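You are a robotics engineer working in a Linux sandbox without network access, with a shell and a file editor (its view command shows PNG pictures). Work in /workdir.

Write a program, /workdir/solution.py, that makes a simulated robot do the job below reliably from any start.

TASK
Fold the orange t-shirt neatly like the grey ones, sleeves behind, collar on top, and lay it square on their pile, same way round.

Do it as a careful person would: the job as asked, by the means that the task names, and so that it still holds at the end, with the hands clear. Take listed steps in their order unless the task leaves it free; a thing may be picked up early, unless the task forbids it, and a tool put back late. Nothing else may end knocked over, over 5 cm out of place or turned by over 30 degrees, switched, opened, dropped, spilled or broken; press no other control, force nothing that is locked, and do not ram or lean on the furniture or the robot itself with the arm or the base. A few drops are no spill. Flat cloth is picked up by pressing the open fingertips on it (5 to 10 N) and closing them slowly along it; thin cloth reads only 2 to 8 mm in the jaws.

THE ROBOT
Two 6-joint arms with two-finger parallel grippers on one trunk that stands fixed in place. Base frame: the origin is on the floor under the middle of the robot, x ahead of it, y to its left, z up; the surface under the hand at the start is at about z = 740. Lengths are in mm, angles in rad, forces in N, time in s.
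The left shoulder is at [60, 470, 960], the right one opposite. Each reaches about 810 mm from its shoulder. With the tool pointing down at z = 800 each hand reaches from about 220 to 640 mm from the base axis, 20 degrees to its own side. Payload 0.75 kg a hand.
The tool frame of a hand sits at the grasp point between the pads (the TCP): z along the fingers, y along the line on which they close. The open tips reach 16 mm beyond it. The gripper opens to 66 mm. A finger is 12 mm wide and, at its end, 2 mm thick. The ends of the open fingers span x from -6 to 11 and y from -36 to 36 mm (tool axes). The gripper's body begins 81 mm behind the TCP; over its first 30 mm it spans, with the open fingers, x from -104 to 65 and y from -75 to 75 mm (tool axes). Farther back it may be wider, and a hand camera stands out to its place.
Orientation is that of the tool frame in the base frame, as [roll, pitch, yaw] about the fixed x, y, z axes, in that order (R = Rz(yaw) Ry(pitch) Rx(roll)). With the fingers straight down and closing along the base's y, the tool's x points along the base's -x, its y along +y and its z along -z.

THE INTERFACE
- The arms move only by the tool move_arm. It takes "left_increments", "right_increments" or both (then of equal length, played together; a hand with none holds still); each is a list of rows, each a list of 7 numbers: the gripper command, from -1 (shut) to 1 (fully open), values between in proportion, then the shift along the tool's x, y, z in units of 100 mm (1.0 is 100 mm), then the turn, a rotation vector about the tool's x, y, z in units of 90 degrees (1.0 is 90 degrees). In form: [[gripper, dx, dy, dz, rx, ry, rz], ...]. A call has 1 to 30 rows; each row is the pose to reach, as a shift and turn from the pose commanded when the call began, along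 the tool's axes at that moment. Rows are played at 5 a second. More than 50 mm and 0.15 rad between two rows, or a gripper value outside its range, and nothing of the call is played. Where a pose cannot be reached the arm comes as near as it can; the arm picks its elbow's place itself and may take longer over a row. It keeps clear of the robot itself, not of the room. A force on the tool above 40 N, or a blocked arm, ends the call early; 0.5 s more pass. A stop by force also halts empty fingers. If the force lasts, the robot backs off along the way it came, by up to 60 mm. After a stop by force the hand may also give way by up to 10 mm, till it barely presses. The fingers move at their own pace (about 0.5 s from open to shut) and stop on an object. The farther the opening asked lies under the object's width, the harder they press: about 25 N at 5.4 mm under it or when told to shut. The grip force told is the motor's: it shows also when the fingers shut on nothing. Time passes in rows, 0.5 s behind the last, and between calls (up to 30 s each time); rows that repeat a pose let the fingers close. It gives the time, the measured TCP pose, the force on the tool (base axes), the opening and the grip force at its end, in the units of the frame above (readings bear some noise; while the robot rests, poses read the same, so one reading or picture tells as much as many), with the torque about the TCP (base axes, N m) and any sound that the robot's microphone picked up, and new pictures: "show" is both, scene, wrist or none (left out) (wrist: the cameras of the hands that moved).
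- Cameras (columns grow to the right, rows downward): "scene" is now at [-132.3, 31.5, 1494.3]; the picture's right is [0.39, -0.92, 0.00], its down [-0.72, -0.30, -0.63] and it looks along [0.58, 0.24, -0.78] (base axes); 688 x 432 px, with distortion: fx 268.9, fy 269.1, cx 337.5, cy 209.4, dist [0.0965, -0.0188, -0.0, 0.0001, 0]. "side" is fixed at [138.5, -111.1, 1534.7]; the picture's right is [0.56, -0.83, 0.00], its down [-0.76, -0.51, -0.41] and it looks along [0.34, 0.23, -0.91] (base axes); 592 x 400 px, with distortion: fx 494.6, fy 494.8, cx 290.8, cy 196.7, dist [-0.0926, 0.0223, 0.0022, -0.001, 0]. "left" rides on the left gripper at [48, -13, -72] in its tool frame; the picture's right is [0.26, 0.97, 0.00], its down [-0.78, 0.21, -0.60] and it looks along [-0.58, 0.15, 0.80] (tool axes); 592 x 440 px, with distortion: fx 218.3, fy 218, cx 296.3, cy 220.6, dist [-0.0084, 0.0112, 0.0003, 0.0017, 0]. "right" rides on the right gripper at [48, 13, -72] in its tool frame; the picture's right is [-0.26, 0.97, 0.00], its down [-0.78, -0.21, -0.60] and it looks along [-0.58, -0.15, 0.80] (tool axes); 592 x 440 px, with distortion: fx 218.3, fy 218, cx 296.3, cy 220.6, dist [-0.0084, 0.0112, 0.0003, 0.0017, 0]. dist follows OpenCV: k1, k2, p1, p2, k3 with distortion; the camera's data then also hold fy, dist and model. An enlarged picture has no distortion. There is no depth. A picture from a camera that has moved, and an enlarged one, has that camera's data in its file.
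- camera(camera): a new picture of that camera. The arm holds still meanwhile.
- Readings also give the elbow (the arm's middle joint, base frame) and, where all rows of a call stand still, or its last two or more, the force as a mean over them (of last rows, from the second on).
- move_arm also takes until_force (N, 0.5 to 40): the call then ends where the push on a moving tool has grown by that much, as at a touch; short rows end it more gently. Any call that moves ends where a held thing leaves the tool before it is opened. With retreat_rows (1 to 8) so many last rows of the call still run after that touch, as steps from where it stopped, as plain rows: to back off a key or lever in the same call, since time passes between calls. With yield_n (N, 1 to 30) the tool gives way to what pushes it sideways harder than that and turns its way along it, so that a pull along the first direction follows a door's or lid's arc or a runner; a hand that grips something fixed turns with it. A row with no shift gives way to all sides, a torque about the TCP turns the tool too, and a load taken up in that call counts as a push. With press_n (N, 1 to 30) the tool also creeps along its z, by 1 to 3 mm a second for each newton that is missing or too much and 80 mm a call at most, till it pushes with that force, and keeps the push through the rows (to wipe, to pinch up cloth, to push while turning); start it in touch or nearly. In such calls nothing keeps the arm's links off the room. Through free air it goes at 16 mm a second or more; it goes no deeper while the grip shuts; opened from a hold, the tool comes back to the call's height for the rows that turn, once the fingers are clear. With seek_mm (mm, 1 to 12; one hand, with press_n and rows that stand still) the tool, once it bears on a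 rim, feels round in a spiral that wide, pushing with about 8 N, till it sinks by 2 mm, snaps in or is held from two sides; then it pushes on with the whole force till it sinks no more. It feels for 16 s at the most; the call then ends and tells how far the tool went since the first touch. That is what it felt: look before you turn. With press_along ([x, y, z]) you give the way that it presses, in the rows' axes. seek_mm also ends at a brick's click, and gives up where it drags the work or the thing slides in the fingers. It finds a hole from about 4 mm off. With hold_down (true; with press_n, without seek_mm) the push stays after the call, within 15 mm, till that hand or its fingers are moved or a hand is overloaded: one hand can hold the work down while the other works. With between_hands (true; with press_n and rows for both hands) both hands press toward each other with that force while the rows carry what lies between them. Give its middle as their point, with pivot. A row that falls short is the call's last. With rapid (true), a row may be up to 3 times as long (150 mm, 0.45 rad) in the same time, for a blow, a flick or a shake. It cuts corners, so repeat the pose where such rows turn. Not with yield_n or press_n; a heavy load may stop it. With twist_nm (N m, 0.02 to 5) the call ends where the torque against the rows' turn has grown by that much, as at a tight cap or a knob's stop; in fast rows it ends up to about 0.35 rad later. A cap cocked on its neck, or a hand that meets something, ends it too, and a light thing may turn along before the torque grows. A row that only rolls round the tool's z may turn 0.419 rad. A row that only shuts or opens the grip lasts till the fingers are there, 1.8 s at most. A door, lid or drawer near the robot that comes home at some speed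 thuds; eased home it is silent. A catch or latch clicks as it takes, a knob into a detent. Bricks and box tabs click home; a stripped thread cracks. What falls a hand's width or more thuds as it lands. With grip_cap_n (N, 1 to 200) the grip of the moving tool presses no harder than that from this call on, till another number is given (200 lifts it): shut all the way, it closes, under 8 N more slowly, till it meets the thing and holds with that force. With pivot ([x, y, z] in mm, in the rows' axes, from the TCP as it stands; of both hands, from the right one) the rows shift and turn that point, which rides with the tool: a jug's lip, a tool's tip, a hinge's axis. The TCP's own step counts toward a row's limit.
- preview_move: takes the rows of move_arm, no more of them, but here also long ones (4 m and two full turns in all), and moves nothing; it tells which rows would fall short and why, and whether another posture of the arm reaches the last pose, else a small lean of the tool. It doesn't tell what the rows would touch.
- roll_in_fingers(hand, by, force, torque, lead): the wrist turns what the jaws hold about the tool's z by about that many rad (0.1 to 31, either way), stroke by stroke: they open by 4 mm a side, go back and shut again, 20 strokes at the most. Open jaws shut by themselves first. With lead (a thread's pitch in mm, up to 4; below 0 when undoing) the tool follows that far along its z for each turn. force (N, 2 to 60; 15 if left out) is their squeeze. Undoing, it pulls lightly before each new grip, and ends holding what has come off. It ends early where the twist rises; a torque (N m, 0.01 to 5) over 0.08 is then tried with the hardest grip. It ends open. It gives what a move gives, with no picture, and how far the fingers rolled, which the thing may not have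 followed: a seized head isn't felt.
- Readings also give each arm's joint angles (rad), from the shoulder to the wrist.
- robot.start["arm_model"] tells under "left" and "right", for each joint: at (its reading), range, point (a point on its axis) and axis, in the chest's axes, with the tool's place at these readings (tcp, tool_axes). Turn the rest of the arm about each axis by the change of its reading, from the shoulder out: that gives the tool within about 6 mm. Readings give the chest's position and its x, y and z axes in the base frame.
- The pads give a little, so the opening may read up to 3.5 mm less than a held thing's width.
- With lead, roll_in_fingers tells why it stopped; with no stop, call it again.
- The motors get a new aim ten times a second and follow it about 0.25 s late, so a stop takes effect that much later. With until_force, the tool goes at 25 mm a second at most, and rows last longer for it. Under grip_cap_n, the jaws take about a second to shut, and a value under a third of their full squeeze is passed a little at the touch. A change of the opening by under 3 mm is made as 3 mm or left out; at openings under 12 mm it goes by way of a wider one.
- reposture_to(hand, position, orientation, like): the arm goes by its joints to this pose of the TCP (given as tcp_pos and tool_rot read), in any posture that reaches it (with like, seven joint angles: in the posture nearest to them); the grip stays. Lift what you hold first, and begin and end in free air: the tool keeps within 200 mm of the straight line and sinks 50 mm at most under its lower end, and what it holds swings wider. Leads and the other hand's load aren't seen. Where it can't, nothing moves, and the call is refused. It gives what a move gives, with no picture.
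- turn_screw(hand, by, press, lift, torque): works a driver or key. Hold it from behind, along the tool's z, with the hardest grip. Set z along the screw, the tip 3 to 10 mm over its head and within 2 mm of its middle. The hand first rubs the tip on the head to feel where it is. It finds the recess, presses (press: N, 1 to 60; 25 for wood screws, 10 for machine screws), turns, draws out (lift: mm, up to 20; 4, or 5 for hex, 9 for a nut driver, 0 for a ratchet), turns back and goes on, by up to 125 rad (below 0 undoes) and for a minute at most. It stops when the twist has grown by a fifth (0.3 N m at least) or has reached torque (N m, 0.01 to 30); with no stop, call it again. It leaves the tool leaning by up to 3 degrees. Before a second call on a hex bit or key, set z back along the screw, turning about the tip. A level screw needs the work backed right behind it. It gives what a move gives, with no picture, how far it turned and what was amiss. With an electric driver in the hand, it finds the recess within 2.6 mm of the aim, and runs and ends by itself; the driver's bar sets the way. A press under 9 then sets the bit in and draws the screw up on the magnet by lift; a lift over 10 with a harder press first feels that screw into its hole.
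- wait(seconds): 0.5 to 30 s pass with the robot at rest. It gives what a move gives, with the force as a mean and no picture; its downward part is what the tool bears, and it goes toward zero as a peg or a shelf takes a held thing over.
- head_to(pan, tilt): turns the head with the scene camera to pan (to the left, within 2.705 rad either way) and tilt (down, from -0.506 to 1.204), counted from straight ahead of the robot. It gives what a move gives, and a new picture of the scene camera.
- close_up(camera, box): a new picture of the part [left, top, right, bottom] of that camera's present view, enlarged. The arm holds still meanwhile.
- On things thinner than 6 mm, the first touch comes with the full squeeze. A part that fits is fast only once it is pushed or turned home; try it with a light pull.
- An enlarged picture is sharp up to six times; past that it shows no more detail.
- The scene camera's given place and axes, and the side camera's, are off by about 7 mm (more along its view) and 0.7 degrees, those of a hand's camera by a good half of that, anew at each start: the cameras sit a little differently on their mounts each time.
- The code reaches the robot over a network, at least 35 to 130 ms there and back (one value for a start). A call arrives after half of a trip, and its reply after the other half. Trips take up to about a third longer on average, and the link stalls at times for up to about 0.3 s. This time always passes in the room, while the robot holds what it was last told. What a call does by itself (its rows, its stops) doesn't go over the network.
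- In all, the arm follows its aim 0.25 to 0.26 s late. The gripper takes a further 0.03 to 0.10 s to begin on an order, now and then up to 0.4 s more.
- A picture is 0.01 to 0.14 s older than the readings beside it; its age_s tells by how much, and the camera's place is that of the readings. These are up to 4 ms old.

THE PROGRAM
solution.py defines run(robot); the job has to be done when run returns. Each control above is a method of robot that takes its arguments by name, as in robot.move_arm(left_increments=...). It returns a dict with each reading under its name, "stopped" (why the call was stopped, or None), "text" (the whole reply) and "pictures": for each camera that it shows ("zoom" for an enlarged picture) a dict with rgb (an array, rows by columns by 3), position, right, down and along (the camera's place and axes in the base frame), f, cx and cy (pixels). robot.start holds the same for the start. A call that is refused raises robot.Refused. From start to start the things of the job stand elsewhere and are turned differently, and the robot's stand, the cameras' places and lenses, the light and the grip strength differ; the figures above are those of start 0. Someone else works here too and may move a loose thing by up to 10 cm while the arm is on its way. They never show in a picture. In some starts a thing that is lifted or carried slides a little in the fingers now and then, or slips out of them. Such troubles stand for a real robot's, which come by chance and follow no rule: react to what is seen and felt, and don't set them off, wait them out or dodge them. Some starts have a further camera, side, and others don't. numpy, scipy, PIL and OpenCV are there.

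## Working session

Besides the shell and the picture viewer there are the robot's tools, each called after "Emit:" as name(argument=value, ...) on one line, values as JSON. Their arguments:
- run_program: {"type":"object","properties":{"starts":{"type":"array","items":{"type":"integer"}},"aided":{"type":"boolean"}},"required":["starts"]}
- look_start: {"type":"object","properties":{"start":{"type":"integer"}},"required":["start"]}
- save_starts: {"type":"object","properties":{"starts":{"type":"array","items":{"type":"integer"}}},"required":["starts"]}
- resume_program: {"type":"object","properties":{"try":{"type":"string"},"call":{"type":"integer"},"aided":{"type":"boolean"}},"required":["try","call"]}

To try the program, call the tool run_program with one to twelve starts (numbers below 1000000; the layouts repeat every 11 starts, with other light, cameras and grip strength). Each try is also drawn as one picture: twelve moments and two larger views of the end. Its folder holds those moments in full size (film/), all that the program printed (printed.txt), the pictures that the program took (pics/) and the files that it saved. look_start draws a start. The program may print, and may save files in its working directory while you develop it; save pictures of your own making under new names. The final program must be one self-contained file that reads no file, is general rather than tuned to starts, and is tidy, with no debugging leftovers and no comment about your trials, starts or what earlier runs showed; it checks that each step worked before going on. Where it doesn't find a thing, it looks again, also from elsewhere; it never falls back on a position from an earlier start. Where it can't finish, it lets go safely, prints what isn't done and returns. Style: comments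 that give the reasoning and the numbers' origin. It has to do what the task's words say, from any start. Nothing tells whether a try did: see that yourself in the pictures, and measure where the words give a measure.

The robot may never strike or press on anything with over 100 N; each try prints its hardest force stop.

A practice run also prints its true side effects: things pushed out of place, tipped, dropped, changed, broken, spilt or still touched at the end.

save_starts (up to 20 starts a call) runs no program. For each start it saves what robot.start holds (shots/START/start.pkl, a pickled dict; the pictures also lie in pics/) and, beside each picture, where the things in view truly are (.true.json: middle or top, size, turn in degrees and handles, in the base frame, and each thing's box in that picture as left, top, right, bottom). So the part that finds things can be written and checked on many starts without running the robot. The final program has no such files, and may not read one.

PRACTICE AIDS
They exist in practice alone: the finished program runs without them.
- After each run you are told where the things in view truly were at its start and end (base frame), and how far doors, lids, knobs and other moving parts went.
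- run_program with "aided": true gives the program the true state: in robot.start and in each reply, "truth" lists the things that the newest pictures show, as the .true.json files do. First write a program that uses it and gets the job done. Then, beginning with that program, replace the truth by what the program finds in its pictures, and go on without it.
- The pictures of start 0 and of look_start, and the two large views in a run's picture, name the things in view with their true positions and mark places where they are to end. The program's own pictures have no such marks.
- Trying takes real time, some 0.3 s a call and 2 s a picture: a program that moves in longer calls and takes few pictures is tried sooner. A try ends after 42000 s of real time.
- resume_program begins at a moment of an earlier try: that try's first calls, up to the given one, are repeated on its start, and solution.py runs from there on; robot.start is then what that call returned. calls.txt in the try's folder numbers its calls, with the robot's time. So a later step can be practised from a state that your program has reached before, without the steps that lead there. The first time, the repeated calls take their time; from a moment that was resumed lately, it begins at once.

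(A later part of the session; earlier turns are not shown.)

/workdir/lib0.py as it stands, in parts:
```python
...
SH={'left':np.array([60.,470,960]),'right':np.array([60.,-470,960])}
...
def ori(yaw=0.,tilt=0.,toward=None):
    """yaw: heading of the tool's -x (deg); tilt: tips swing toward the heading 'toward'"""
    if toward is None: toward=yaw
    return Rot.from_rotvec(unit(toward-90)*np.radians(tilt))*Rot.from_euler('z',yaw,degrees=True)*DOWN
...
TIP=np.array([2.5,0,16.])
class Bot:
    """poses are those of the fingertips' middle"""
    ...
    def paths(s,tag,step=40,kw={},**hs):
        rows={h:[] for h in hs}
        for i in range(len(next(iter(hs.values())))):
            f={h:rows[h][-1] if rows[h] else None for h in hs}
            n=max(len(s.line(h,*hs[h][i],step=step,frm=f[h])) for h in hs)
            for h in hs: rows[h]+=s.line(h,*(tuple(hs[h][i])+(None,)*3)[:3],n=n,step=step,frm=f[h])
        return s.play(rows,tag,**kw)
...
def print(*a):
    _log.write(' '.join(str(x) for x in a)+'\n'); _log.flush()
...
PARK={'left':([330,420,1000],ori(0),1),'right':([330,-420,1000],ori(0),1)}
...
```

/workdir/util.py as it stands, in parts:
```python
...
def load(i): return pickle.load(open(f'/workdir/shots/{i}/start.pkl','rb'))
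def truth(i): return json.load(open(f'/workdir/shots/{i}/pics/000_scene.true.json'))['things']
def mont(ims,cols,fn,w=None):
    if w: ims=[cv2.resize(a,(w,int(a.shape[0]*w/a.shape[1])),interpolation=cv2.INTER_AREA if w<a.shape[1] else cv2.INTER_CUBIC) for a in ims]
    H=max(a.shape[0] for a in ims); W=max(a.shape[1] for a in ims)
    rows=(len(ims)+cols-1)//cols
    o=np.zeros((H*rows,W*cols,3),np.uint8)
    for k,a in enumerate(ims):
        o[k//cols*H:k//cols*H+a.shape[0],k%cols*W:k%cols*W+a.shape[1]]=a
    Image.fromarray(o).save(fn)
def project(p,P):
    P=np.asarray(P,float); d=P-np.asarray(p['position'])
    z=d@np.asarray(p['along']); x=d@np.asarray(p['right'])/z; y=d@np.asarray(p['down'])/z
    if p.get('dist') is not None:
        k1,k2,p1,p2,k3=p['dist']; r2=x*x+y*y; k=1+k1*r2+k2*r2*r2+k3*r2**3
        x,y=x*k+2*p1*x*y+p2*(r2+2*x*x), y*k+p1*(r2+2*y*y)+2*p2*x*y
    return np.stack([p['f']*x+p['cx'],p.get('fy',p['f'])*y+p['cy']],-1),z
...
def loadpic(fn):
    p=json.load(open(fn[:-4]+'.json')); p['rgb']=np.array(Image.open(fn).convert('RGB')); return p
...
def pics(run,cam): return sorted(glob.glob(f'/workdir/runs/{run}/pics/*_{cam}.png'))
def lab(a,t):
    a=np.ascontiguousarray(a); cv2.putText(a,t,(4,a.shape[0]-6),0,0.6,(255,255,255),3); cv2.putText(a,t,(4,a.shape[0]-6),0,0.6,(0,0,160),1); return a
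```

View /workdir/tmp/a.png

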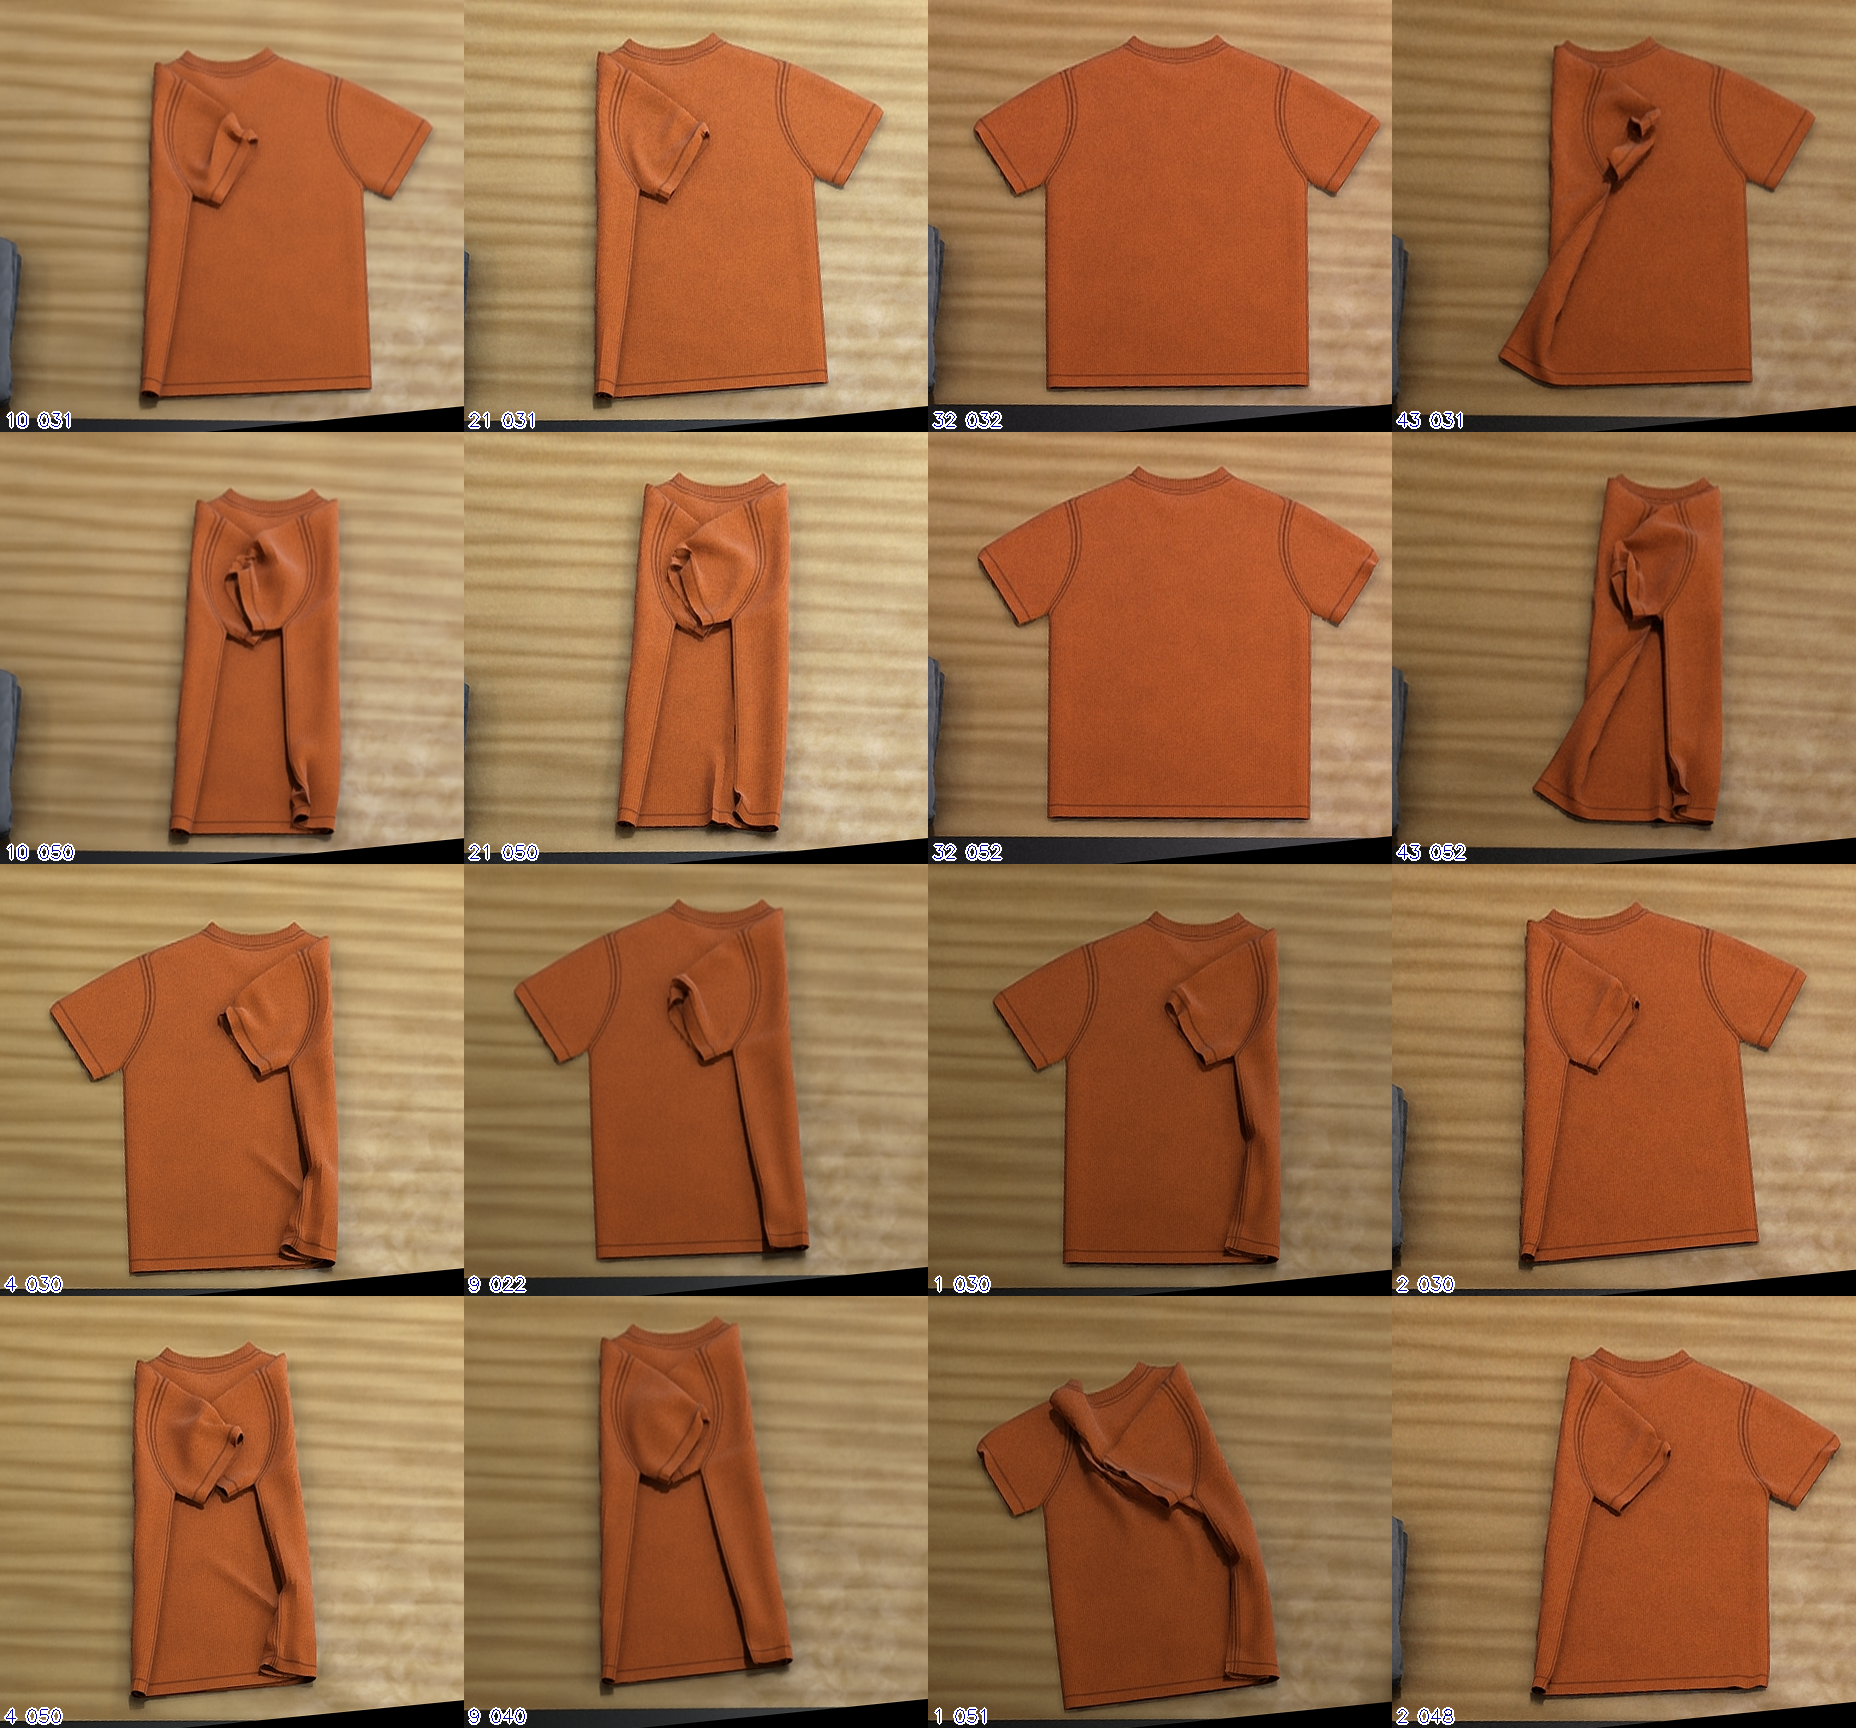

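```bash
cd /workdir; for r in 10 21 32 43 4 1 2; do echo == $r; grep -E "^(press|trim|close|arc2)" runs/005_start$r/log.txt | awk '{$3="";print}' | sed -e 's/er=\[[^]]*\]//' | tail -n +3 | cut -c1-130; done | head -120; python3 -c "
from util import *
ims=[]
for r in (10,32,2,1):
  f=sorted(pics(f'005_start{r}','left')[1:]+pics(f'005_start{r}','right')[1:])
  f=f[:4]+f[6:10]
  ims+=[lab(loadpic(x)['rgb'][60:300,170:450],f'{r} '+x.split('/')[-1][:-4]) for x in f]
mont(ims,8,'tmp/b.png',w=240)
"
```

```text
== 10
trim t=6.6  r p=[ 557.3 -132.2 742.2] e=[1.2 2.3 4.7]  F=[-2.94, -2.18, 5.47] w=65.9 ff=0.1
press t=17.3  r p=[246.8 144. 753.6] e=[ 2.4 -4.6 14.3]  F=[-1.8, -9.4, 6.2] w=40.0 ff=0.0
press t=17.3  l p=[584.1 244.7 743.6] e=[-1.6 1.7 6.6]  F=[-8.9, 4.5, 4.1] w=39.9 ff=0.2
trim t=18.5  l p=[585.4 244.3 743.3] e=[-0.3 1.2 8.5]  F=[-2.78, 1.41, 3.71] w=40.0 ff=0.1
trim t=19.7  r p=[247.2 144.3 753.3] e=[ 2.9 -4.3 15.7]  F=[-2.14, -11.9, 4.7] w=40.0 ff=0.0
trim t=19.7  l p=[585.4 244.3 743.1] e=[-0.3 1.2 10.7]  F=[-8.74, 4.16, 7.08] w=39.9 ff=0.0
trim t=20.8  r p=[247.2 144.4 753.2] e=[ 2.9 -4.2 17.5]  F=[-2.13, -11.45, 4.46] w=40.0 ff=0.1
close t=23.4  r p=[254.9 133.4 743.4] e=[-3.4 -3.8 4.6]  F=[3.7, 14.7, -0.1] w=0.0 ff=21.9
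close t=23.4  l p=[583. 231.3 742.7] e=[2.9 5.3 7.2]  F=[-1.4, 2.3, 4.3] w=1.0 ff=28.4
arc2 t=30.1  r p=[267.3 77.9 771.4] e=[-0.7 2.1 18.4]  F=[1.3, 1.1, 1.5] w=0.0 ff=21.9
arc2 t=30.1  l p=[588.4 -8.1 760.9] e=[ 0.6 -0.6 7.9]  F=[-9.9, 8.6, 3.2] w=0.8 ff=28.3
press t=41.8  l p=[ 264.9 -155.9 745.6] e=[2. 1.9 5.5]  F=[-4.96, 17.33, 10.3] w=39.5 ff=0.1
press t=41.8  r p=[ 611.9 -229.4 742.7] e=[ 2. -0.6 5.2]  F=[-4.49, -2.35, 4.86] w=39.9 ff=0.1
trim t=43.0  r p=[ 612.8 -229. 742.7] e=[ 2.9 -0.2 7. ]  F=[-2.82, -1.73, 6.09] w=39.9 ff=0.0
close t=45.1  l p=[ 272.6 -152.1 746.2] e=[-3.5 -6.6 3.2]  F=[1.7, -11.1, 5.0] w=2.9 ff=3.8
close t=45.1  r p=[ 607.2 -217. 742.2] e=[ 4.1 -4.9 3.5]  F=[-11.8, -5.9, 4.4] w=2.7 ff=7.1
arc2 t=52.5  l p=[269.4 -75.2 758. ] e=[1.4 0.5 5. ]  F=[-0.2, -1.7, 2.0] w=2.0 ff=28.3
arc2 t=52.5  r p=[587.3 6.3 755.6] e=[-0.4 -1.2 2.6]  F=[-9.4, -8.7, 2.9] w=2.2 ff=6.0
== 21
press t=17.1  r p=[253.3 151.4 751.9] e=[ 4.6 -2. 12.3]  F=[-2.3, -11.6, 6.0] w=39.0 ff=0.1
press t=17.1  l p=[589.2 244. 743.3] e=[-2.1 0.9 6.3]  F=[-6.9, 3.0, 4.0] w=40.0 ff=0.1
trim t=18.3  l p=[589.9 243.7 743.2] e=[-1.4 0.5 8.4]  F=[-2.52, 1.57, 5.2] w=40.0 ff=0.0
trim t=19.6  l p=[590.1 243.7 743.1] e=[-1.3 0.6 9.9]  F=[-10.17, 4.43, 7.36] w=40.0 ff=0.0
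trim t=20.8  r p=[253.7 151.9 751.6] e=[ 5.1 -1.6 13.7]  F=[-2.01, -10.19, 5.23] w=39.0 ff=0.1
close t=23.2  r p=[258.1 143.7 743.6] e=[-4.4 1.8 2.7]  F=[2.2, 14.6, 1.1] w=0.0 ff=25.4
close t=23.2  l p=[589.8 234.7 742.5] e=[4.4 8.6 6.3]  F=[-0.8, 2.8, 6.0] w=1.3 ff=16.4
arc2 t=30.1  r p=[269.3 78.2 770.4] e=[ 1.3 2.4 17.4]  F=[0.0, 1.4, 2.9] w=0.0 ff=25.9
arc2 t=30.1  l p=[590. -2.2 758.6] e=[2.2 5.3 5.6]  F=[-9.0, 7.4, 4.0] w=1.3 ff=16.9
press t=43.2  l p=[ 266.7 -159.3 745.8] e=[ 2.6 -0.4 5.6]  F=[-1.28, 3.72, 5.17] w=39.0 ff=0.0
press t=43.2  r p=[ 614.4 -227.4 742.8] e=[ 2.7 -0.6 5.3]  F=[-1.85, -0.64, 4.94] w=40.0 ff=0.1
trim t=44.5  l p=[ 266.9 -160.6 745.7] e=[ 2.8 -1.8 7.1]  F=[-3.48, 12.42, 7.71] w=39.0 ff=0.0
trim t=44.5  r p=[ 615.3 -227.2 742.5] e=[ 3.6 -0.4 6.7]  F=[3.29, 0.87, 8.51] w=40.0 ff=0.0
close t=46.8  l p=[ 274.6 -154.6 746.2] e=[-2.5 -8.2 4.6]  F=[1.7, -10.6, 5.5] w=2.6 ff=10.0
close t=46.8  r p=[ 610.7 -215.5 742.2] e=[ 5.9 -5.4 3.4]  F=[-4.4, -2.9, 5.7] w=2.6 ff=6.4
arc2 t=54.0  l p=[271.5 -77.4 759.7] e=[ 3.5 -1.7 6.7]  F=[-0.8, -1.0, 2.1] w=2.6 ff=9.1
arc2 t=54.0  r p=[584.6 9.4 754.7] e=[-3.1 1.9 1.7]  F=[-8.1, -7.7, 3.0] w=2.2 ff=6.7
== 32
trim t=6.7  r p=[ 557.4 -133.5 742.4] e=[1.3 1. 5.2]  F=[-1.49, -0.87, 5.35] w=66.0 ff=0.1
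press t=17.4  r p=[245.2 149. 758.2] e=[ 2.3 -4.7 18.6]  F=[-1.7, -9.0, 4.3] w=33.6 ff=0.1
press t=17.4  l p=[587.6 247.1 744.7] e=[-0.5 1.2 7.7]  F=[-3.5, 1.8, 1.7] w=31.0 ff=0.0
trim t=18.6  r p=[245.2 149.1 758.1] e=[ 2.3 -4.6 20.5]  F=[-0.91, -8.23, 3.8] w=33.6 ff=0.0
trim t=18.6  l p=[587.7 246.9 743.1] e=[-0.4 1. 9.6]  F=[-5.98, 2.59, 5.72] w=30.9 ff=0.1
trim t=19.8  r p=[245.3 149.2 758. ] e=[ 2.4 -4.5 22.8]  F=[-1.24, -7.52, 4.33] w=33.8 ff=0.1
trim t=20.9  r p=[245.1 149.3 757.8] e=[ 2.2 -4.4 24.6]  F=[-2.12, -11.22, 3.94] w=33.8 ff=0.0
close t=23.1  r p=[256. 139.9 749.1] e=[ 2.3 -5. 12.9]  F=[4.0, 9.9, -0.5] w=0.0 ff=17.4
close t=23.1  l p=[586. 238.8 742.7] e=[2.4 6.2 6.2]  F=[-2.4, 2.1, 3.7] w=0.0 ff=17.3
arc2 t=30.0  r p=[260.8 72.6 774.6] e=[-2.2 1.7 17.6]  F=[1.7, 4.0, -0.5] w=0.0 ff=17.7
arc2 t=30.0  l p=[590.4 -12.5 765.3] e=[0.4 1.5 8.3]  F=[-9.0, 8.5, 2.0] w=0.0 ff=16.5
press t=41.1  l p=[ 245.6 -170.7 770.3] e=[ 0.6 2.3 29.8]  F=[0.2, 3.8, 5.0] w=31.0 ff=0.0
press t=41.1  r p=[ 590.6 -262.7 745.3] e=[-0.4 -1.1 8.3]  F=[-9.5, -3.6, 2.5] w=31.3 ff=0.0
trim t=42.2  l p=[ 245.7 -170.7 770.2] e=[ 0.7 2.3 31.4]  F=[-0.45, 4.14, 5.45] w=31.0 ff=0.0
trim t=42.2  r p=[ 589.9 -262.4 742.9] e=[-1.2 -0.8 9. ]  F=[-9.55, -4.04, 4.33] w=31.2 ff=0.0
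trim t=43.4  l p=[ 245.6 -170.6 770.1] e=[ 0.6 2.4 32.7]  F=[-0.65, 3.97, 5.65] w=31.0 ff=0.1
trim t=43.4  r p=[ 590.7 -262.4 743. ] e=[-0.4 -0.8 11.1]  F=[-9.23, -4.26, 5.76] w=31.2 ff=0.0
close t=45.5  l p=[ 252.2 -162.2 762.1] e=[-3.4 1.8 21.7]  F=[1.4, -10.7, 0.4] w=0.0 ff=17.4
close t=45.5  r p=[ 587.9 -251.3 742.8] e=[ 1.5 -2.8 7.9]  F=[-8.9, -4.5, 3.3] w=0.0 ff=4.3
arc2 t=52.1  l p=[263.2 -70. 775.8] e=[ 0.3 0.9 18.8]  F=[1.1, -3.5, 0.1] w=0.0 ff=17.3
arc2 t=52.1  r p=[589.8 13.3 765. ] e=[-0.3 -0.7 8. ]  F=[-10.2, -9.5, 2.9] w=0.0 ff=4.7
== 43
press t=17.0  r p=[246.3 134.7 747.4] e=[ 2.9 -4.5 8.5]  F=[-2.5, -12.5, 4.5] w=45.8 ff=0.0
press t=17.0  l p=[576.5 237. 743.9] e=[-2.2 0.8 6.9]  F=[-6.2, 3.2, 2.8] w=47.0 ff=0.0
trim t=18.2  r p=[246.6 135.2 746.9] e=[ 3.2 -4. 10. ]  F=[-2.35, -12.02, 5.08] w=45.8 ff=0.1
trim t=18.2  l p=[577.5 236.6 743.3] e=[-1.1 0.5 9.2]  F=[-8.92, 4.0, 5.42] w=47.0 ff=0.1
trim t=19.5  r p=[246.8 135.6 746.8] e=[ 3.4 -3.6 11.5]  F=[-1.23, -8.15, 4.35] w=45.8 ff=0.2
trim t=19.5  l p=[578.5 235.9 743.2] e=[-0.2 -0.3 10.5]  F=[-9.09, 4.44, 6.76] w=47.0 ff=0.0
trim t=20.7  r p=[246.9 135.7 746.7] e=[ 3.4 -3.5 13.4]  F=[-0.13, -3.77, 3.91] w=45.8 ff=0.0
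close t=23.0  r p=[251.7 127.3 742. ] e=[-8.2 1.1 5.7]  F=[2.4, 15.0, 0.9] w=0.0 ff=17.3
close t=23.0  l p=[575. 221.5 743. ] e=[2.7 5.4 7.3]  F=[-6.5, 4.2, 4.4] w=2.3 ff=22.9
arc2 t=29.4  r p=[273.7 84. 768.9] e=[-0.1 2.7 15.9]  F=[0.9, 1.1, 1.4] w=0.0 ff=18.9
arc2 t=29.4  l p=[585.5 -0.4 761.4] e=[ 0.4 -0.4 8.4]  F=[-8.5, 6.7, 3.6] w=2.1 ff=22.9
press t=50.5  l p=[ 270.3 -144. 745.2] e=[-0.4 -0.6 5.7]  F=[-2.0, 5.59, 12.04] w=45.1 ff=0.1
press t=50.5  r p=[ 613.6 -217.8 743. ] e=[2. 0.1 5.4]  F=[1.48, 0.06, 2.78] w=46.8 ff=0.0
trim t=51.8  l p=[ 270.5 -143.9 745.2] e=[-0.2 -0.5 3.5]  F=[0.49, -3.04, 9.91] w=45.4 ff=0.0
trim t=51.8  r p=[ 614.6 -217.5 742.6] e=[3. 0.4 8. ]  F=[2.37, 1.06, 5.07] w=46.8 ff=0.0
trim t=53.0  r p=[ 614.8 -217.4 742.5] e=[3.2 0.5 9.5]  F=[0.01, -0.33, 8.07] w=46.8 ff=0.0
close t=55.3  l p=[ 281.3 -135.6 745.9] e=[-4.9 -6.4 1.2]  F=[0.7, -6.5, 4.7] w=2.5 ff=6.8
close t=55.3  r p=[ 611.9 -206.7 741.7] e=[ 7.9 -8.4 5.7]  F=[2.1, -0.9, 8.6] w=2.7 ff=11.2
arc2 t=61.7  l p=[276.5 -80.4 757.8] e=[2.7 0.9 4.8]  F=[-0.7, -1.6, 1.2] w=2.5 ff=7.0
arc2 t=61.7  r p=[582.8 -1.4 757.9] e=[-2.3 -1.4 4.9]  F=[-9.5, -7.6, 1.8] w=2.5 ff=10.4
== 4
press t=17.3  l p=[ 244. -119.7 744.9] e=[1.3 0. 6.7]  F=[-2.3, 6.3, 4.2] w=38.9 ff=0.1
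press t=17.3  r p=[ 584.3 -217.6 743.2] e=[ 0.9 -0.7 6.2]  F=[-5.7, -3.7, 9.2] w=40.0 ff=0.0
trim t=18.5  l p=[ 244.1 -119.8 744.9] e=[ 1.4 -0.1 8.8]  F=[-1.89, 6.53, 3.98] w=38.9 ff=0.1
trim t=19.7  l p=[ 244.1 -119.8 744.8] e=[ 1.4 -0.1 11. ]  F=[-1.89, 5.85, 4.24] w=38.9 ff=0.1
trim t=20.9  l p=[ 244.1 -119.9 744.8] e=[ 1.4 -0.2 13.1]  F=[-2.2, 5.6, 4.23] w=38.9 ff=0.1
close t=23.0  l p=[ 249.1 -116.2 744.1] e=[-0.6 -2.1 9.4]  F=[1.7, -7.1, 3.8] w=1.6 ff=29.0
close t=23.0  r p=[ 582.7 -211.1 742.5] e=[ 2.1 -2.7 2.5]  F=[-4.2, -3.1, 5.6] w=1.1 ff=29.1
arc2 t=30.2  l p=[268.3 -79.5 768.8] e=[ 0.3 -3.8 15.8]  F=[1.2, -1.3, 1.8] w=1.6 ff=29.2
arc2 t=30.2  r p=[585.9 5.1 753.3] e=[-1.8 -2.4 0.3]  F=[-9.2, -8.2, 2.7] w=0.8 ff=29.0
press t=40.9  r p=[244. 126.9 748.1] e=[ 0.8 -2.8 9.5]  F=[-3.0, -11.9, 6.3] w=39.7 ff=0.0
press t=40.9  l p=[585.7 227.6 743.6] e=[1.9 0.6 6.6]  F=[1.5, -0.9, 2.0] w=39.4 ff=0.1
trim t=42.1  l p=[585. 227.7 740.9] e=[1.2 0.7 7.2]  F=[1.43, -0.67, 2.56] w=39.4 ff=0.1
trim t=43.3  l p=[585. 228.1 740.2] e=[1.2 1.1 9.5]  F=[-6.84, 3.7, 6.8] w=39.7 ff=0.4
close t=45.4  r p=[243.9 126.9 747.7] e=[-6.4 2.9 6.1]  F=[1.8, 16.4, 5.1] w=0.0 ff=22.7
close t=45.4  l p=[583.7 220.1 741.1] e=[2.6 1.7 7.4]  F=[-2.3, 2.3, 4.5] w=1.9 ff=29.0
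arc2 t=52.2  r p=[272.8 75.7 763. ] e=[ 4.8 -0.1 10. ]  F=[1.1, 1.8, 1.0] w=0.0 ff=22.6
arc2 t=52.2  l p=[586.8 -4.6 759.3] e=[-0.9 2.9 6.3]  F=[-8.5, 7.0, 3.1] w=1.9 ff=29.0
== 1
press t=17.7  l p=[238.6 -99.8 742. ] e=[-0.6 0.3 4.7]  F=[-3.7, 12.3, 3.5] w=40.1 ff=0.0
press t=17.7  r p=[ 576.5 -208. 743.7] e=[0.5 1.5 6.7]  F=[0.5, -0.6, 8.1] w=41.4 ff=0.1
trim t=18.5  l p=[238.5 -99.9 742. ] e=[-0.6 0.2 8.7]  F=[-3.7, 11.5, 4.7] w=40.1 ff=0.1
trim t=18.5  r p=[ 576.9 -207.9 743.6] e=[0.8 1.6 8.7]  F=[-2.1, -0.9, 10.4] w=41.4 ff=0.1
trim t=19.3  l p=[ 238.6 -100. 742. ] e=[-0.5 0.1 12.7]  F=[-2.7, 10.7, 4.5] w=40.1 ff=0.2
trim t=20.1  l p=[ 238.6 -100.1 742. ] e=[-0.5 -0. 16.7]  F=[-3.4, 10.1, 4.5] w=40.1 ff=0.5
close t=22.3  l p=[247.8 -93.5 741.1] e=[-5.8 -4.1 12.8]  F=[3.8, -14.8, 4.7] w=1.7 ff=17.6
close t=22.3  r p=[ 575.4 -199.9 742.8] e=[ 4.2 -7.7 4.9]  F=[3.7, 0.5, 8.7] w=1.7 ff=13.2
arc2 t=30.0  l p=[269.9 -80.8 771.9] e=[ 1.9 -5.1 18.9]  F=[0.6, -0.4, 1.9] w=1.7 ff=18.3
arc2 t=30.0  r p=[588.1 4.6 752.5] e=[ 0.3 -2.9 -0.5]  F=[-9.0, -8.3, 5.1] w=1.7 ff=13.1
press t=40.9  r p=[250.6 131.3 755.3] e=[-0.6 0.5 16.6]  F=[-4.8, -14.8, 11.8] w=39.0 ff=0.0
press t=40.9  l p=[596. 216.1 743.2] e=[ 1.2 -0.7 6.2]  F=[-0.8, 0.9, 2.2] w=41.6 ff=0.0
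trim t=42.1  l p=[596.4 216. 740.9] e=[ 1.6 -0.8 7.9]  F=[-5.38, 2.84, 4.98] w=41.6 ff=0.1
trim t=43.3  l p=[596.9 215.5 740.8] e=[ 2.1 -1.3 11.7]  F=[-8.41, 4.68, 9.23] w=41.6 ff=0.0
trim t=44.5  l p=[597.4 215.2 740.7] e=[ 2.6 -1.6 13.1]  F=[-8.67, 4.57, 10.52] w=41.6 ff=0.0
close t=46.7  r p=[250.1 129.6 754.3] e=[-14.7 10.5 12.5]  F=[-1.4, 6.7, 6.9] w=0.0 ff=24.3
close t=46.7  l p=[595.7 204.1 741.2] e=[ 6.9 4.3 10.6]  F=[7.1, -1.7, 9.7] w=1.9 ff=16.5
arc2 t=54.0  r p=[266.9 63.2 766.3] e=[ -1.1 -12.5 13.3]  F=[1.4, 4.3, -0.2] w=0.0 ff=24.1
arc2 t=54.0  l p=[583.4 -17.5 752.3] e=[ -4.3 -10. -0.7]  F=[-8.7, 8.9, 2.5] w=0.0 ff=4.8
== 2
press t=16.7  r p=[246.2 123.3 747.1] e=[-0.4 -0.3 8.8]  F=[-0.2, -0.8, 3.9] w=38.9 ff=0.0
```

View /workdir/tmp/b.png

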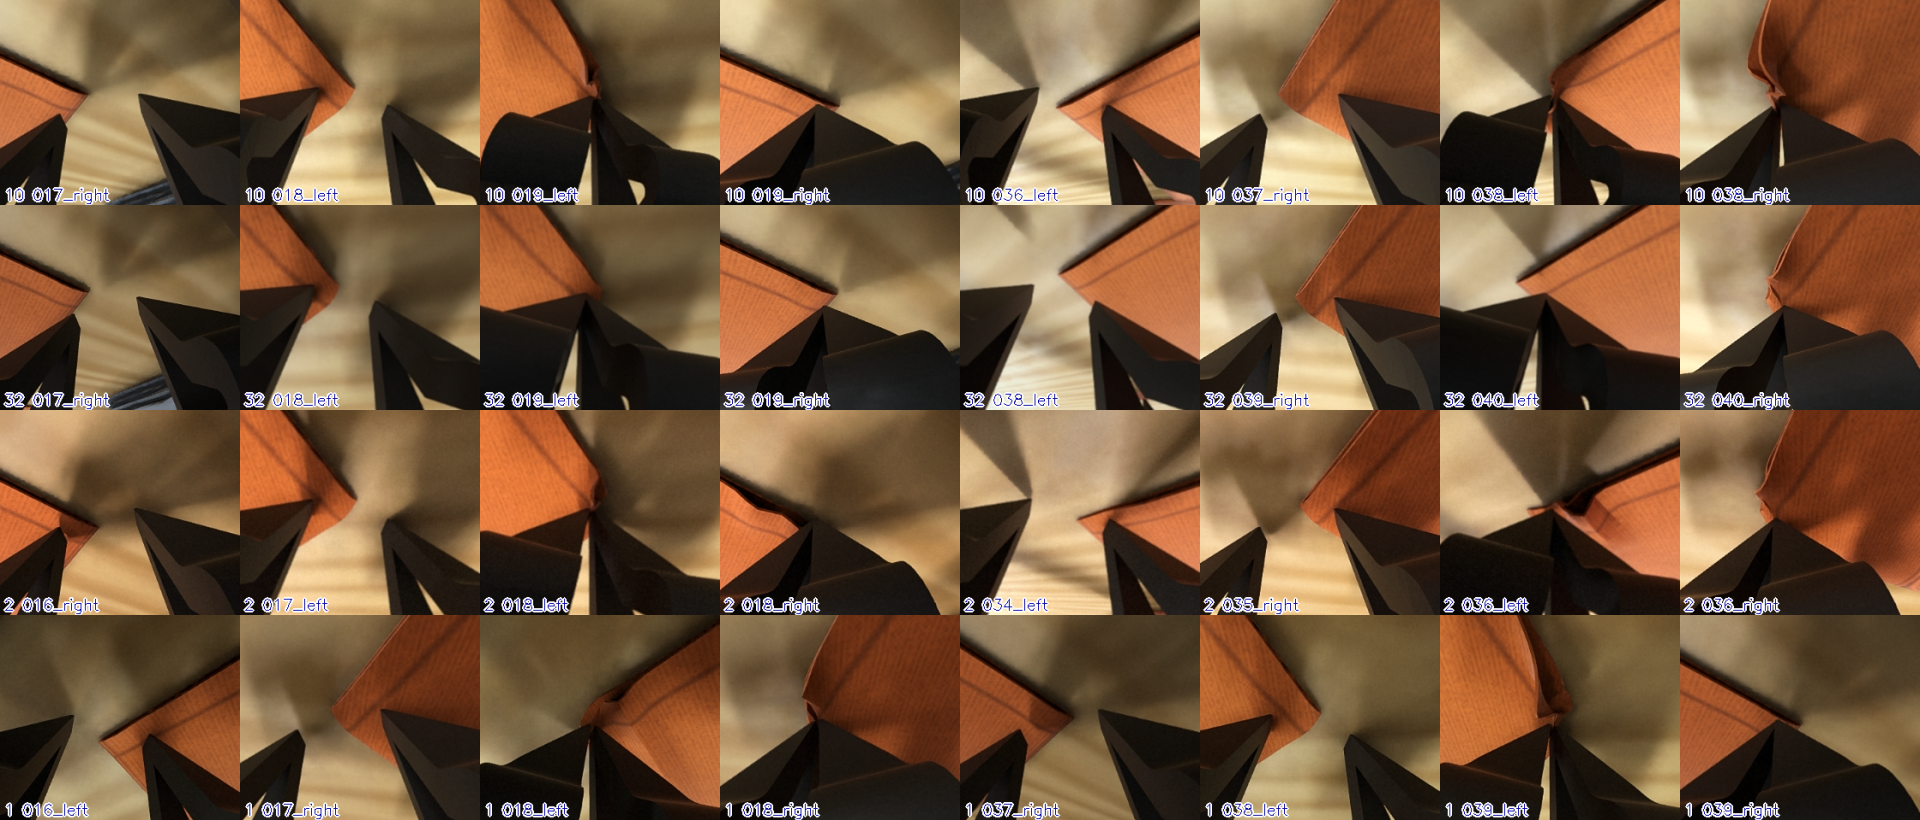

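```bash
cd /workdir; for d in runs/005*; do grep rt= $d/log.txt | tail -1 | cut -c1-30; done; cat > exp.py <<'E'
def pv(b,h,ways):
    p0,R0=b.cmd[h]; q0=p0-R0.apply(TIP)
    rows=[[float(g)]+[float(x) for x in R0.inv().apply(np.array(p,float)-R.apply(TIP)-q0)/100]+[float(x) for x in (R0.inv()*R).as_rotvec()/(np.pi/2)] for p,R,g in ways]
    try: r=b.r.preview_move(**{h+'_increments':rows})
    except b.r.Refused as e: return 'REFUSED '+str(e)
    return ' | '.join(l for l in r['text'].split('\n') if not l.startswith(('left_','right_','chest','head','t:')) and 'joints allow' not in l)
def run(robot):
    b=Bot(robot)
    b.paths('park',step=48,**{h:[PARK[h]] for h in SH})
    def scan(name,h,y,R,z=738,xs=range(330,190,-5),g=0.2):
        print(name,h,y,'::',pv(b,h,[([330,y,z+60],R,g)]+[([x,y,z],R,g) for x in xs])[:420])
    for yaw,t in((50,0),(50,15),(50,30),(70,15),(70,30),(35,30),(90,30),(90,0),(0,0)):
        scan(f'yaw{yaw} t{t}','right',100 if t<20 else 160,ori(yaw,t)) if t else scan(f'yaw{yaw} t{t}','right',0,ori(yaw,t))
    scan('back20','right',-70,ori(90,20,180))
    scan('back20 yaw45','right',-70,ori(45,20,225))
    for y in (370,470):
        for yaw in (90,-90):
            for t in (0,20,35):
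                scan(f'pile yaw{yaw} t{t}','left',y,ori(yaw,t,0),z=790)
E
cat lib0.py exp.py > solution.py
```

```text
park     t=58.4 rt=790 r p=[ 3
park     t=63.6 rt=790 r p=[ 3
park     t=56.2 rt=613 r p=[ 3
park     t=70.8 rt=826 r p=[ 3
park     t=58.6 rt=507 r p=[ 3
park     t=57.5 rt=809 r p=[ 3
park     t=73.0 rt=880 r p=[ 3
park     t=46.7 rt=549 r p=[ 3
```

Emit:
run_program(starts=[10])

```text
start 10: the program ran to its end; ended at 3 s after 24 calls; force stops 0; side effects: none; picture: runs/006_start10/film.png
truly, at the start (base frame, mm): orange t-shirt middle [440.0, -12.0, 742.0], its own corners (two of the hem, then the upper outer ends) [[205.0, -174.0, 742.0], [212.0, 159.0, 742.0], [560.0, 238.0, 743.0], [550.0, -267.0, 743.0]], the middle of its top edge [643.0, -16.0, 742.0], 100% lying open; folded grey t-shirt middle [335.0, 375.0, 771.0], turned -89.0 degrees; folded grey t-shirt middle [345.0, 379.0, 750.0], turned -91.0 degrees
truly, at the end (base frame, mm): orange t-shirt middle [440.0, -12.0, 742.0], its own corners (two of the hem, then the upper outer ends) [[205.0, -174.0, 742.0], [212.0, 159.0, 742.0], [560.0, 238.0, 743.0], [550.0, -267.0, 743.0]], the middle of its top edge [643.0, -16.0, 742.0], 100% lying open; folded grey t-shirt middle [335.0, 375.0, 771.0], turned -89.0 degrees; folded grey t-shirt middle [345.0, 379.0, 750.0], turned -91.0 degrees
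```

```bash
cd /workdir; cat $(ls -d runs/*|tail -1)/log.txt | cut -c1-460
```

```text
park     t=1.8 rt=2 l p=[332.5 418.3 998.9] e=[ 2.5 -1.7 -1.1] er=[-0.1  0.1 -0.1] F=[4.4, -0.6, 1.6] w=65.9 ff=0.0
park     t=1.8 rt=2 r p=[ 332.4 -419.3  999. ] e=[ 2.4  0.7 -1. ] er=[ 0.6  0.1 -0.2] F=[6.1, 1.0, 0.8] w=65.9 ff=0.1
yaw50 t0 right 0 :: right hand would fall short: row 21, 22, 23, 24, 25, 26, 27, 28, 29 (row 21: the arm would meet the robot's body; short by 4.0 mm and 0.0 rad; no clear posture reaches the last pose from here)
yaw50 t15 right 100 :: right hand would fall short: row 18, 19, 20, 21, 22, 23, 24, 25, 26, 27, 28, 29 (row 18: the arm would meet the robot's body; short by 5.0 mm and 0.0 rad; no clear posture reaches the last pose from here)
yaw50 t30 right 160 :: right hand would fall short: row 14, 15, 16, 17, 18, 19, 20, 21, 22, 23, 24, 25, 26, 27, 28, 29 (row 14: the arm would meet the robot's body; short by 3.0 mm and 0.0 rad; no clear posture reaches the last pose from here)
yaw70 t15 right 100 :: right hand would fall short: row 18, 19, 20, 21, 22, 23, 24, 25, 26, 27, 28, 29 (row 18: the arm would meet the robot's body; short by 7.0 mm and 0.0 rad; no clear posture reaches the last pose from here)
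yaw70 t30 right 160 :: right hand would fall short: row 16, 17, 18, 19, 20, 21, 22, 23, 24, 25, 26, 27, 28, 29 (row 16: the arm would meet the robot's body; short by 7.0 mm and 0.0 rad; no clear posture reaches the last pose from here)
yaw35 t30 right 160 :: right hand would fall short: row 2, 3, 4, 15, 16, 17, 18, 19, 20, 21, 22, 23, 24, 25, 26, 27, 28, 29 (row 2: joint 2 at its end (1 is at the shoulder); short by 21.0 mm and 0.0 rad; no clear posture reaches the last pose from here)
yaw90 t30 right 160 :: right hand would fall short: row 19, 20, 21, 22, 23, 24, 25, 26, 27, 28, 29 (row 19: the arm would meet the robot's body; short by 5.0 mm and 0.0 rad; no clear posture reaches the last pose from here)
yaw90 t0 right 0 :: right hand would fall short: row 19, 20, 21, 22, 23, 24, 25, 26, 27, 28, 29 (row 19: the arm would meet the robot's body; short by 4.0 mm and 0.0 rad; no clear posture reaches the last pose from here)
yaw0 t0 right 0 :: right hand would fall short: row 23, 24, 25, 26, 27, 28, 29 (row 23: the arm would meet the robot's body; short by 5.0 mm and 0.0 rad; no clear posture reaches the last pose from here; it does with the tool turned by [-0.192, 0.192, 0.0] rad about the base axes)
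back20 right -70 :: right hand would fall short: row 27, 28, 29 (row 27: the arm would meet the robot's body; short by 6.0 mm and 0.0 rad; no clear posture reaches the last pose from here)
back20 yaw45 right -70 :: right hand would fall short: row 26, 27, 28, 29 (row 26: the arm would meet the robot's body; short by 7.0 mm and 0.0 rad; no clear posture reaches the last pose from here)
pile yaw90 t0 left 370 :: left hand would fall short: row 23, 24, 25, 26, 27, 28, 29 (row 23: the arm would meet the robot's body; short by 3.0 mm and 0.0 rad; no clear posture reaches the last pose from here)
pile yaw90 t20 left 370 :: left hand would fall short: row 18, 19, 20, 21, 22, 23, 24, 25, 26, 27, 28, 29 (row 18: joint 6 at its end (1 is at the shoulder); short by 6.0 mm and 0.0 rad; no clear posture reaches the last pose from here)
pile yaw90 t35 left 370 :: left hand would fall short: row 1, 2, 3, 4, 5, 6, 7, 8, 9, 10, 11, 12, 13, 14, 15, 16, 17, 18, 19, 20, 21, 22, 23, 24, 25, 26, 27, 28, 29 (row 1: joint 6 at its end (1 is at the shoulder); short by 6.0 mm and 0.052 rad; no clear posture reaches the last pose from here)
pile yaw-90 t0 left 370 :: left hand would fall short: row 23, 24, 25, 26, 27, 28, 29 (row 23: the arm would meet the robot's body; short by 4.0 mm and 0.0 rad; no clear posture reaches the last pose from here)
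pile yaw-90 t20 left 370 :: left hand would fall short: row 18, 19, 20, 21, 22, 23, 24, 25, 26, 27, 28, 29 (row 18: the arm would meet the robot's body; short by 4.0 mm and 0.0 rad; no clear posture reaches the last pose from here)
pile yaw-90 t35 left 370 :: left hand would fall short: row 10, 11, 12, 13, 14, 15, 16, 17, 18, 19, 20, 21, 22, 23, 24, 25, 26, 27, 28, 29 (row 10: the arm would meet the robot's body; short by 6.0 mm and 0.0 rad; no clear posture reaches the last pose from here)
pile yaw90 t0 left 470 :: left hand would fall short: row 21, 22, 23, 24, 25, 26, 27, 28, 29 (row 21: the arm would meet the robot's body; short by 6.0 mm and 0.0 rad; no clear posture reaches the last pose from here)
pile yaw90 t20 left 470 :: left hand would fall short: row 14, 15, 16, 17, 18, 19, 20, 21, 22, 23, 24, 25, 26, 27, 28, 29 (row 14: the arm would meet the robot's body; short by 7.0 mm and 0.0 rad; no clear posture reaches the last pose from here)
pile yaw90 t35 left 470 :: left hand would fall short: row 2, 10, 11, 12, 13, 14, 15, 16, 17, 18, 19, 20, 21, 22, 23, 24, 25, 26, 27, 28, 29 (row 2: the arm can't take that pose from this posture; short by 52.0 mm and 0.0 rad; no clear posture reaches the last pose from here)
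pile yaw-90 t0 left 470 :: left hand would fall short: row 21, 22, 23, 24, 25, 26, 27, 28, 29 (row 21: the arm would meet the robot's body; short by 3.0 mm and 0.0 rad; no clear posture reaches the last pose from here)
pile yaw-90 t20 left 470 :: left hand would fall short: row 14, 15, 16, 17, 18, 19, 20, 21, 22, 23, 24, 25, 26, 27, 28, 29 (row 14: the arm would meet the robot's body; short by 6.0 mm and 0.0 rad; no clear posture reaches the last pose from here)
pile yaw-90 t35 left 470 :: left hand would fall short: row 10, 11, 12, 13, 14, 15, 16, 17, 18, 19, 20, 21, 22, 23, 24, 25, 26, 27, 28, 29 (row 10: the arm would meet the robot's body; short by 7.0 mm and 0.0 rad; no clear posture reaches the last pose from here)
```

```bash
cd /workdir; cat > t1.py <<'E'
from util import *
np.set_printoptions(precision=2,suppress=True,linewidth=200)
def hue(a):
    a=a.astype(np.float32); R,G,B=a[...,0],a[...,1],a[...,2]
    return (G-B)/np.maximum(R-B,1),(R-B)/np.maximum(R,1),R
for i in list(range(20))+[21,32,43,54,65,76]:
    s=load(i); t=truth(i); p=s['pictures']['scene']
    c=np.array(t[0]['centre']); g=np.array(t[1]['centre'])+[0,0,11]
    out=[]
    for P in (c-[100,0,0],c+[-140,-280,0],g+[-20,0,0]):
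        pts=P+np.random.uniform(-40,40,(300,3))*[1,1,0]
        uv=project(p,pts)[0].astype(int); px=p['rgb'][uv[:,1],uv[:,0]]
        h,sat,R=hue(px); out.append(f"{np.median(px,0)} h{np.median(h):.2f} s{np.median(sat):.2f}")
    print(i,' | '.join(out))
E
python3 t1.py
```

```text
0 [176.  95.  46.] h0.38 s0.74 | [192. 172. 140.] h0.63 s0.27 | [ 92.   96.5 102.5] h-6.00 s-0.12
1 [164.  81.  36.] h0.35 s0.78 | [178. 152. 112.] h0.61 s0.37 | [84. 86. 86.] h0.00 s-0.02
2 [206. 106.  50.] h0.36 s0.76 | [229.5 196.  152. ] h0.58 s0.34 | [106.  105.5 108. ] h-2.00 s-0.02
3 [199. 117.  59.] h0.41 s0.70 | [224.  213.5 175. ] h0.78 s0.22 | [102. 115. 122.] h-7.00 s-0.20
4 [200. 103.  49.] h0.36 s0.76 | [226. 204. 156.] h0.68 s0.31 | [100. 107. 111.] h-4.00 s-0.10
5 [190.5  96.   40. ] h0.37 s0.79 | [216. 189. 134.] h0.67 s0.38 | [88. 89. 85.] h1.67 s0.03
6 [234. 128.  61.] h0.39 s0.74 | [253.  229.5 185. ] h0.65 s0.27 | [129. 132. 134.] h-3.00 s-0.04
7 [201. 105.  51.] h0.36 s0.75 | [215.  188.  146.5] h0.60 s0.32 | [106. 109. 115.] h-6.00 s-0.09
8 [184. 100.  47.] h0.39 s0.74 | [204.5 184.  144. ] h0.66 s0.29 | [ 94.  99. 102.] h-3.00 s-0.09
9 [194. 102.  49.] h0.37 s0.75 | [220. 196. 151.] h0.64 s0.32 | [68.  71.5 72. ] h-1.00 s-0.06
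10 [192.  100.5  51. ] h0.35 s0.74 | [217.  194.  157.5] h0.60 s0.28 | [ 87.  91. 100.] h-8.00 s-0.15
11 [169.  85.  39.] h0.35 s0.77 | [194.  171.5 132. ] h0.63 s0.32 | [85. 88. 91.] h-4.00 s-0.08
12 [193.  97.  47.] h0.34 s0.75 | [215. 184. 143.] h0.58 s0.33 | [ 96.  99. 105.] h-5.00 s-0.09
13 [204. 113.  53.] h0.39 s0.74 | [225. 205. 161.] h0.70 s0.29 | [103. 111. 114.] h-3.00 s-0.11
14 [205. 105.  51.] h0.35 s0.75 | [227. 200. 158.] h0.60 s0.30 | [85. 88. 91.] h-5.00 s-0.08
15 [181.  93.  42.] h0.37 s0.77 | [202. 180. 134.] h0.67 s0.34 | [91. 95. 97.] h-1.00 s-0.06
16 [182.  92.  44.] h0.35 s0.76 | [211.  186.5 146. ] h0.61 s0.30 | [ 90.  94. 100.] h-6.00 s-0.11
17 [191.  92.  42.] h0.33 s0.78 | [214. 180. 137.] h0.55 s0.36 | [96. 95. 97.] h-2.00 s-0.01
18 [160.  85.  41.] h0.37 s0.75 | [177. 159. 125.] h0.65 s0.29 | [81. 87. 93.] h-6.00 s-0.14
19 [193. 101.  48.] h0.37 s0.75 | [210. 183. 142.] h0.59 s0.32 | [90.5 92.  95.5] h-3.00 s-0.05
21 [212. 116.  59.] h0.37 s0.72 | [232. 209. 172.] h0.63 s0.26 | [106. 115. 124.] h-9.00 s-0.17
32 [191.   92.5  45. ] h0.32 s0.76 | [211. 175. 137.] h0.51 s0.35 | [81.  80.  85.5] h-5.00 s-0.05
43 [175.  86.  38.] h0.35 s0.78 | [195. 165. 124.] h0.57 s0.36 | [89.  87.5 88. ] h-1.00 s0.00
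54 [189.  99.  47.] h0.36 s0.75 | [205. 182. 142.] h0.64 s0.31 | [85. 89. 93.] h-4.00 s-0.09
65 [183.  95.  46.] h0.36 s0.75 | [205. 182. 144.] h0.62 s0.30 | [81. 84. 90.] h-6.00 s-0.12
76 [220. 117.  51.] h0.39 s0.77 | [239. 207. 152.] h0.65 s0.37 | [120. 120. 115.] h1.17 s0.04
```

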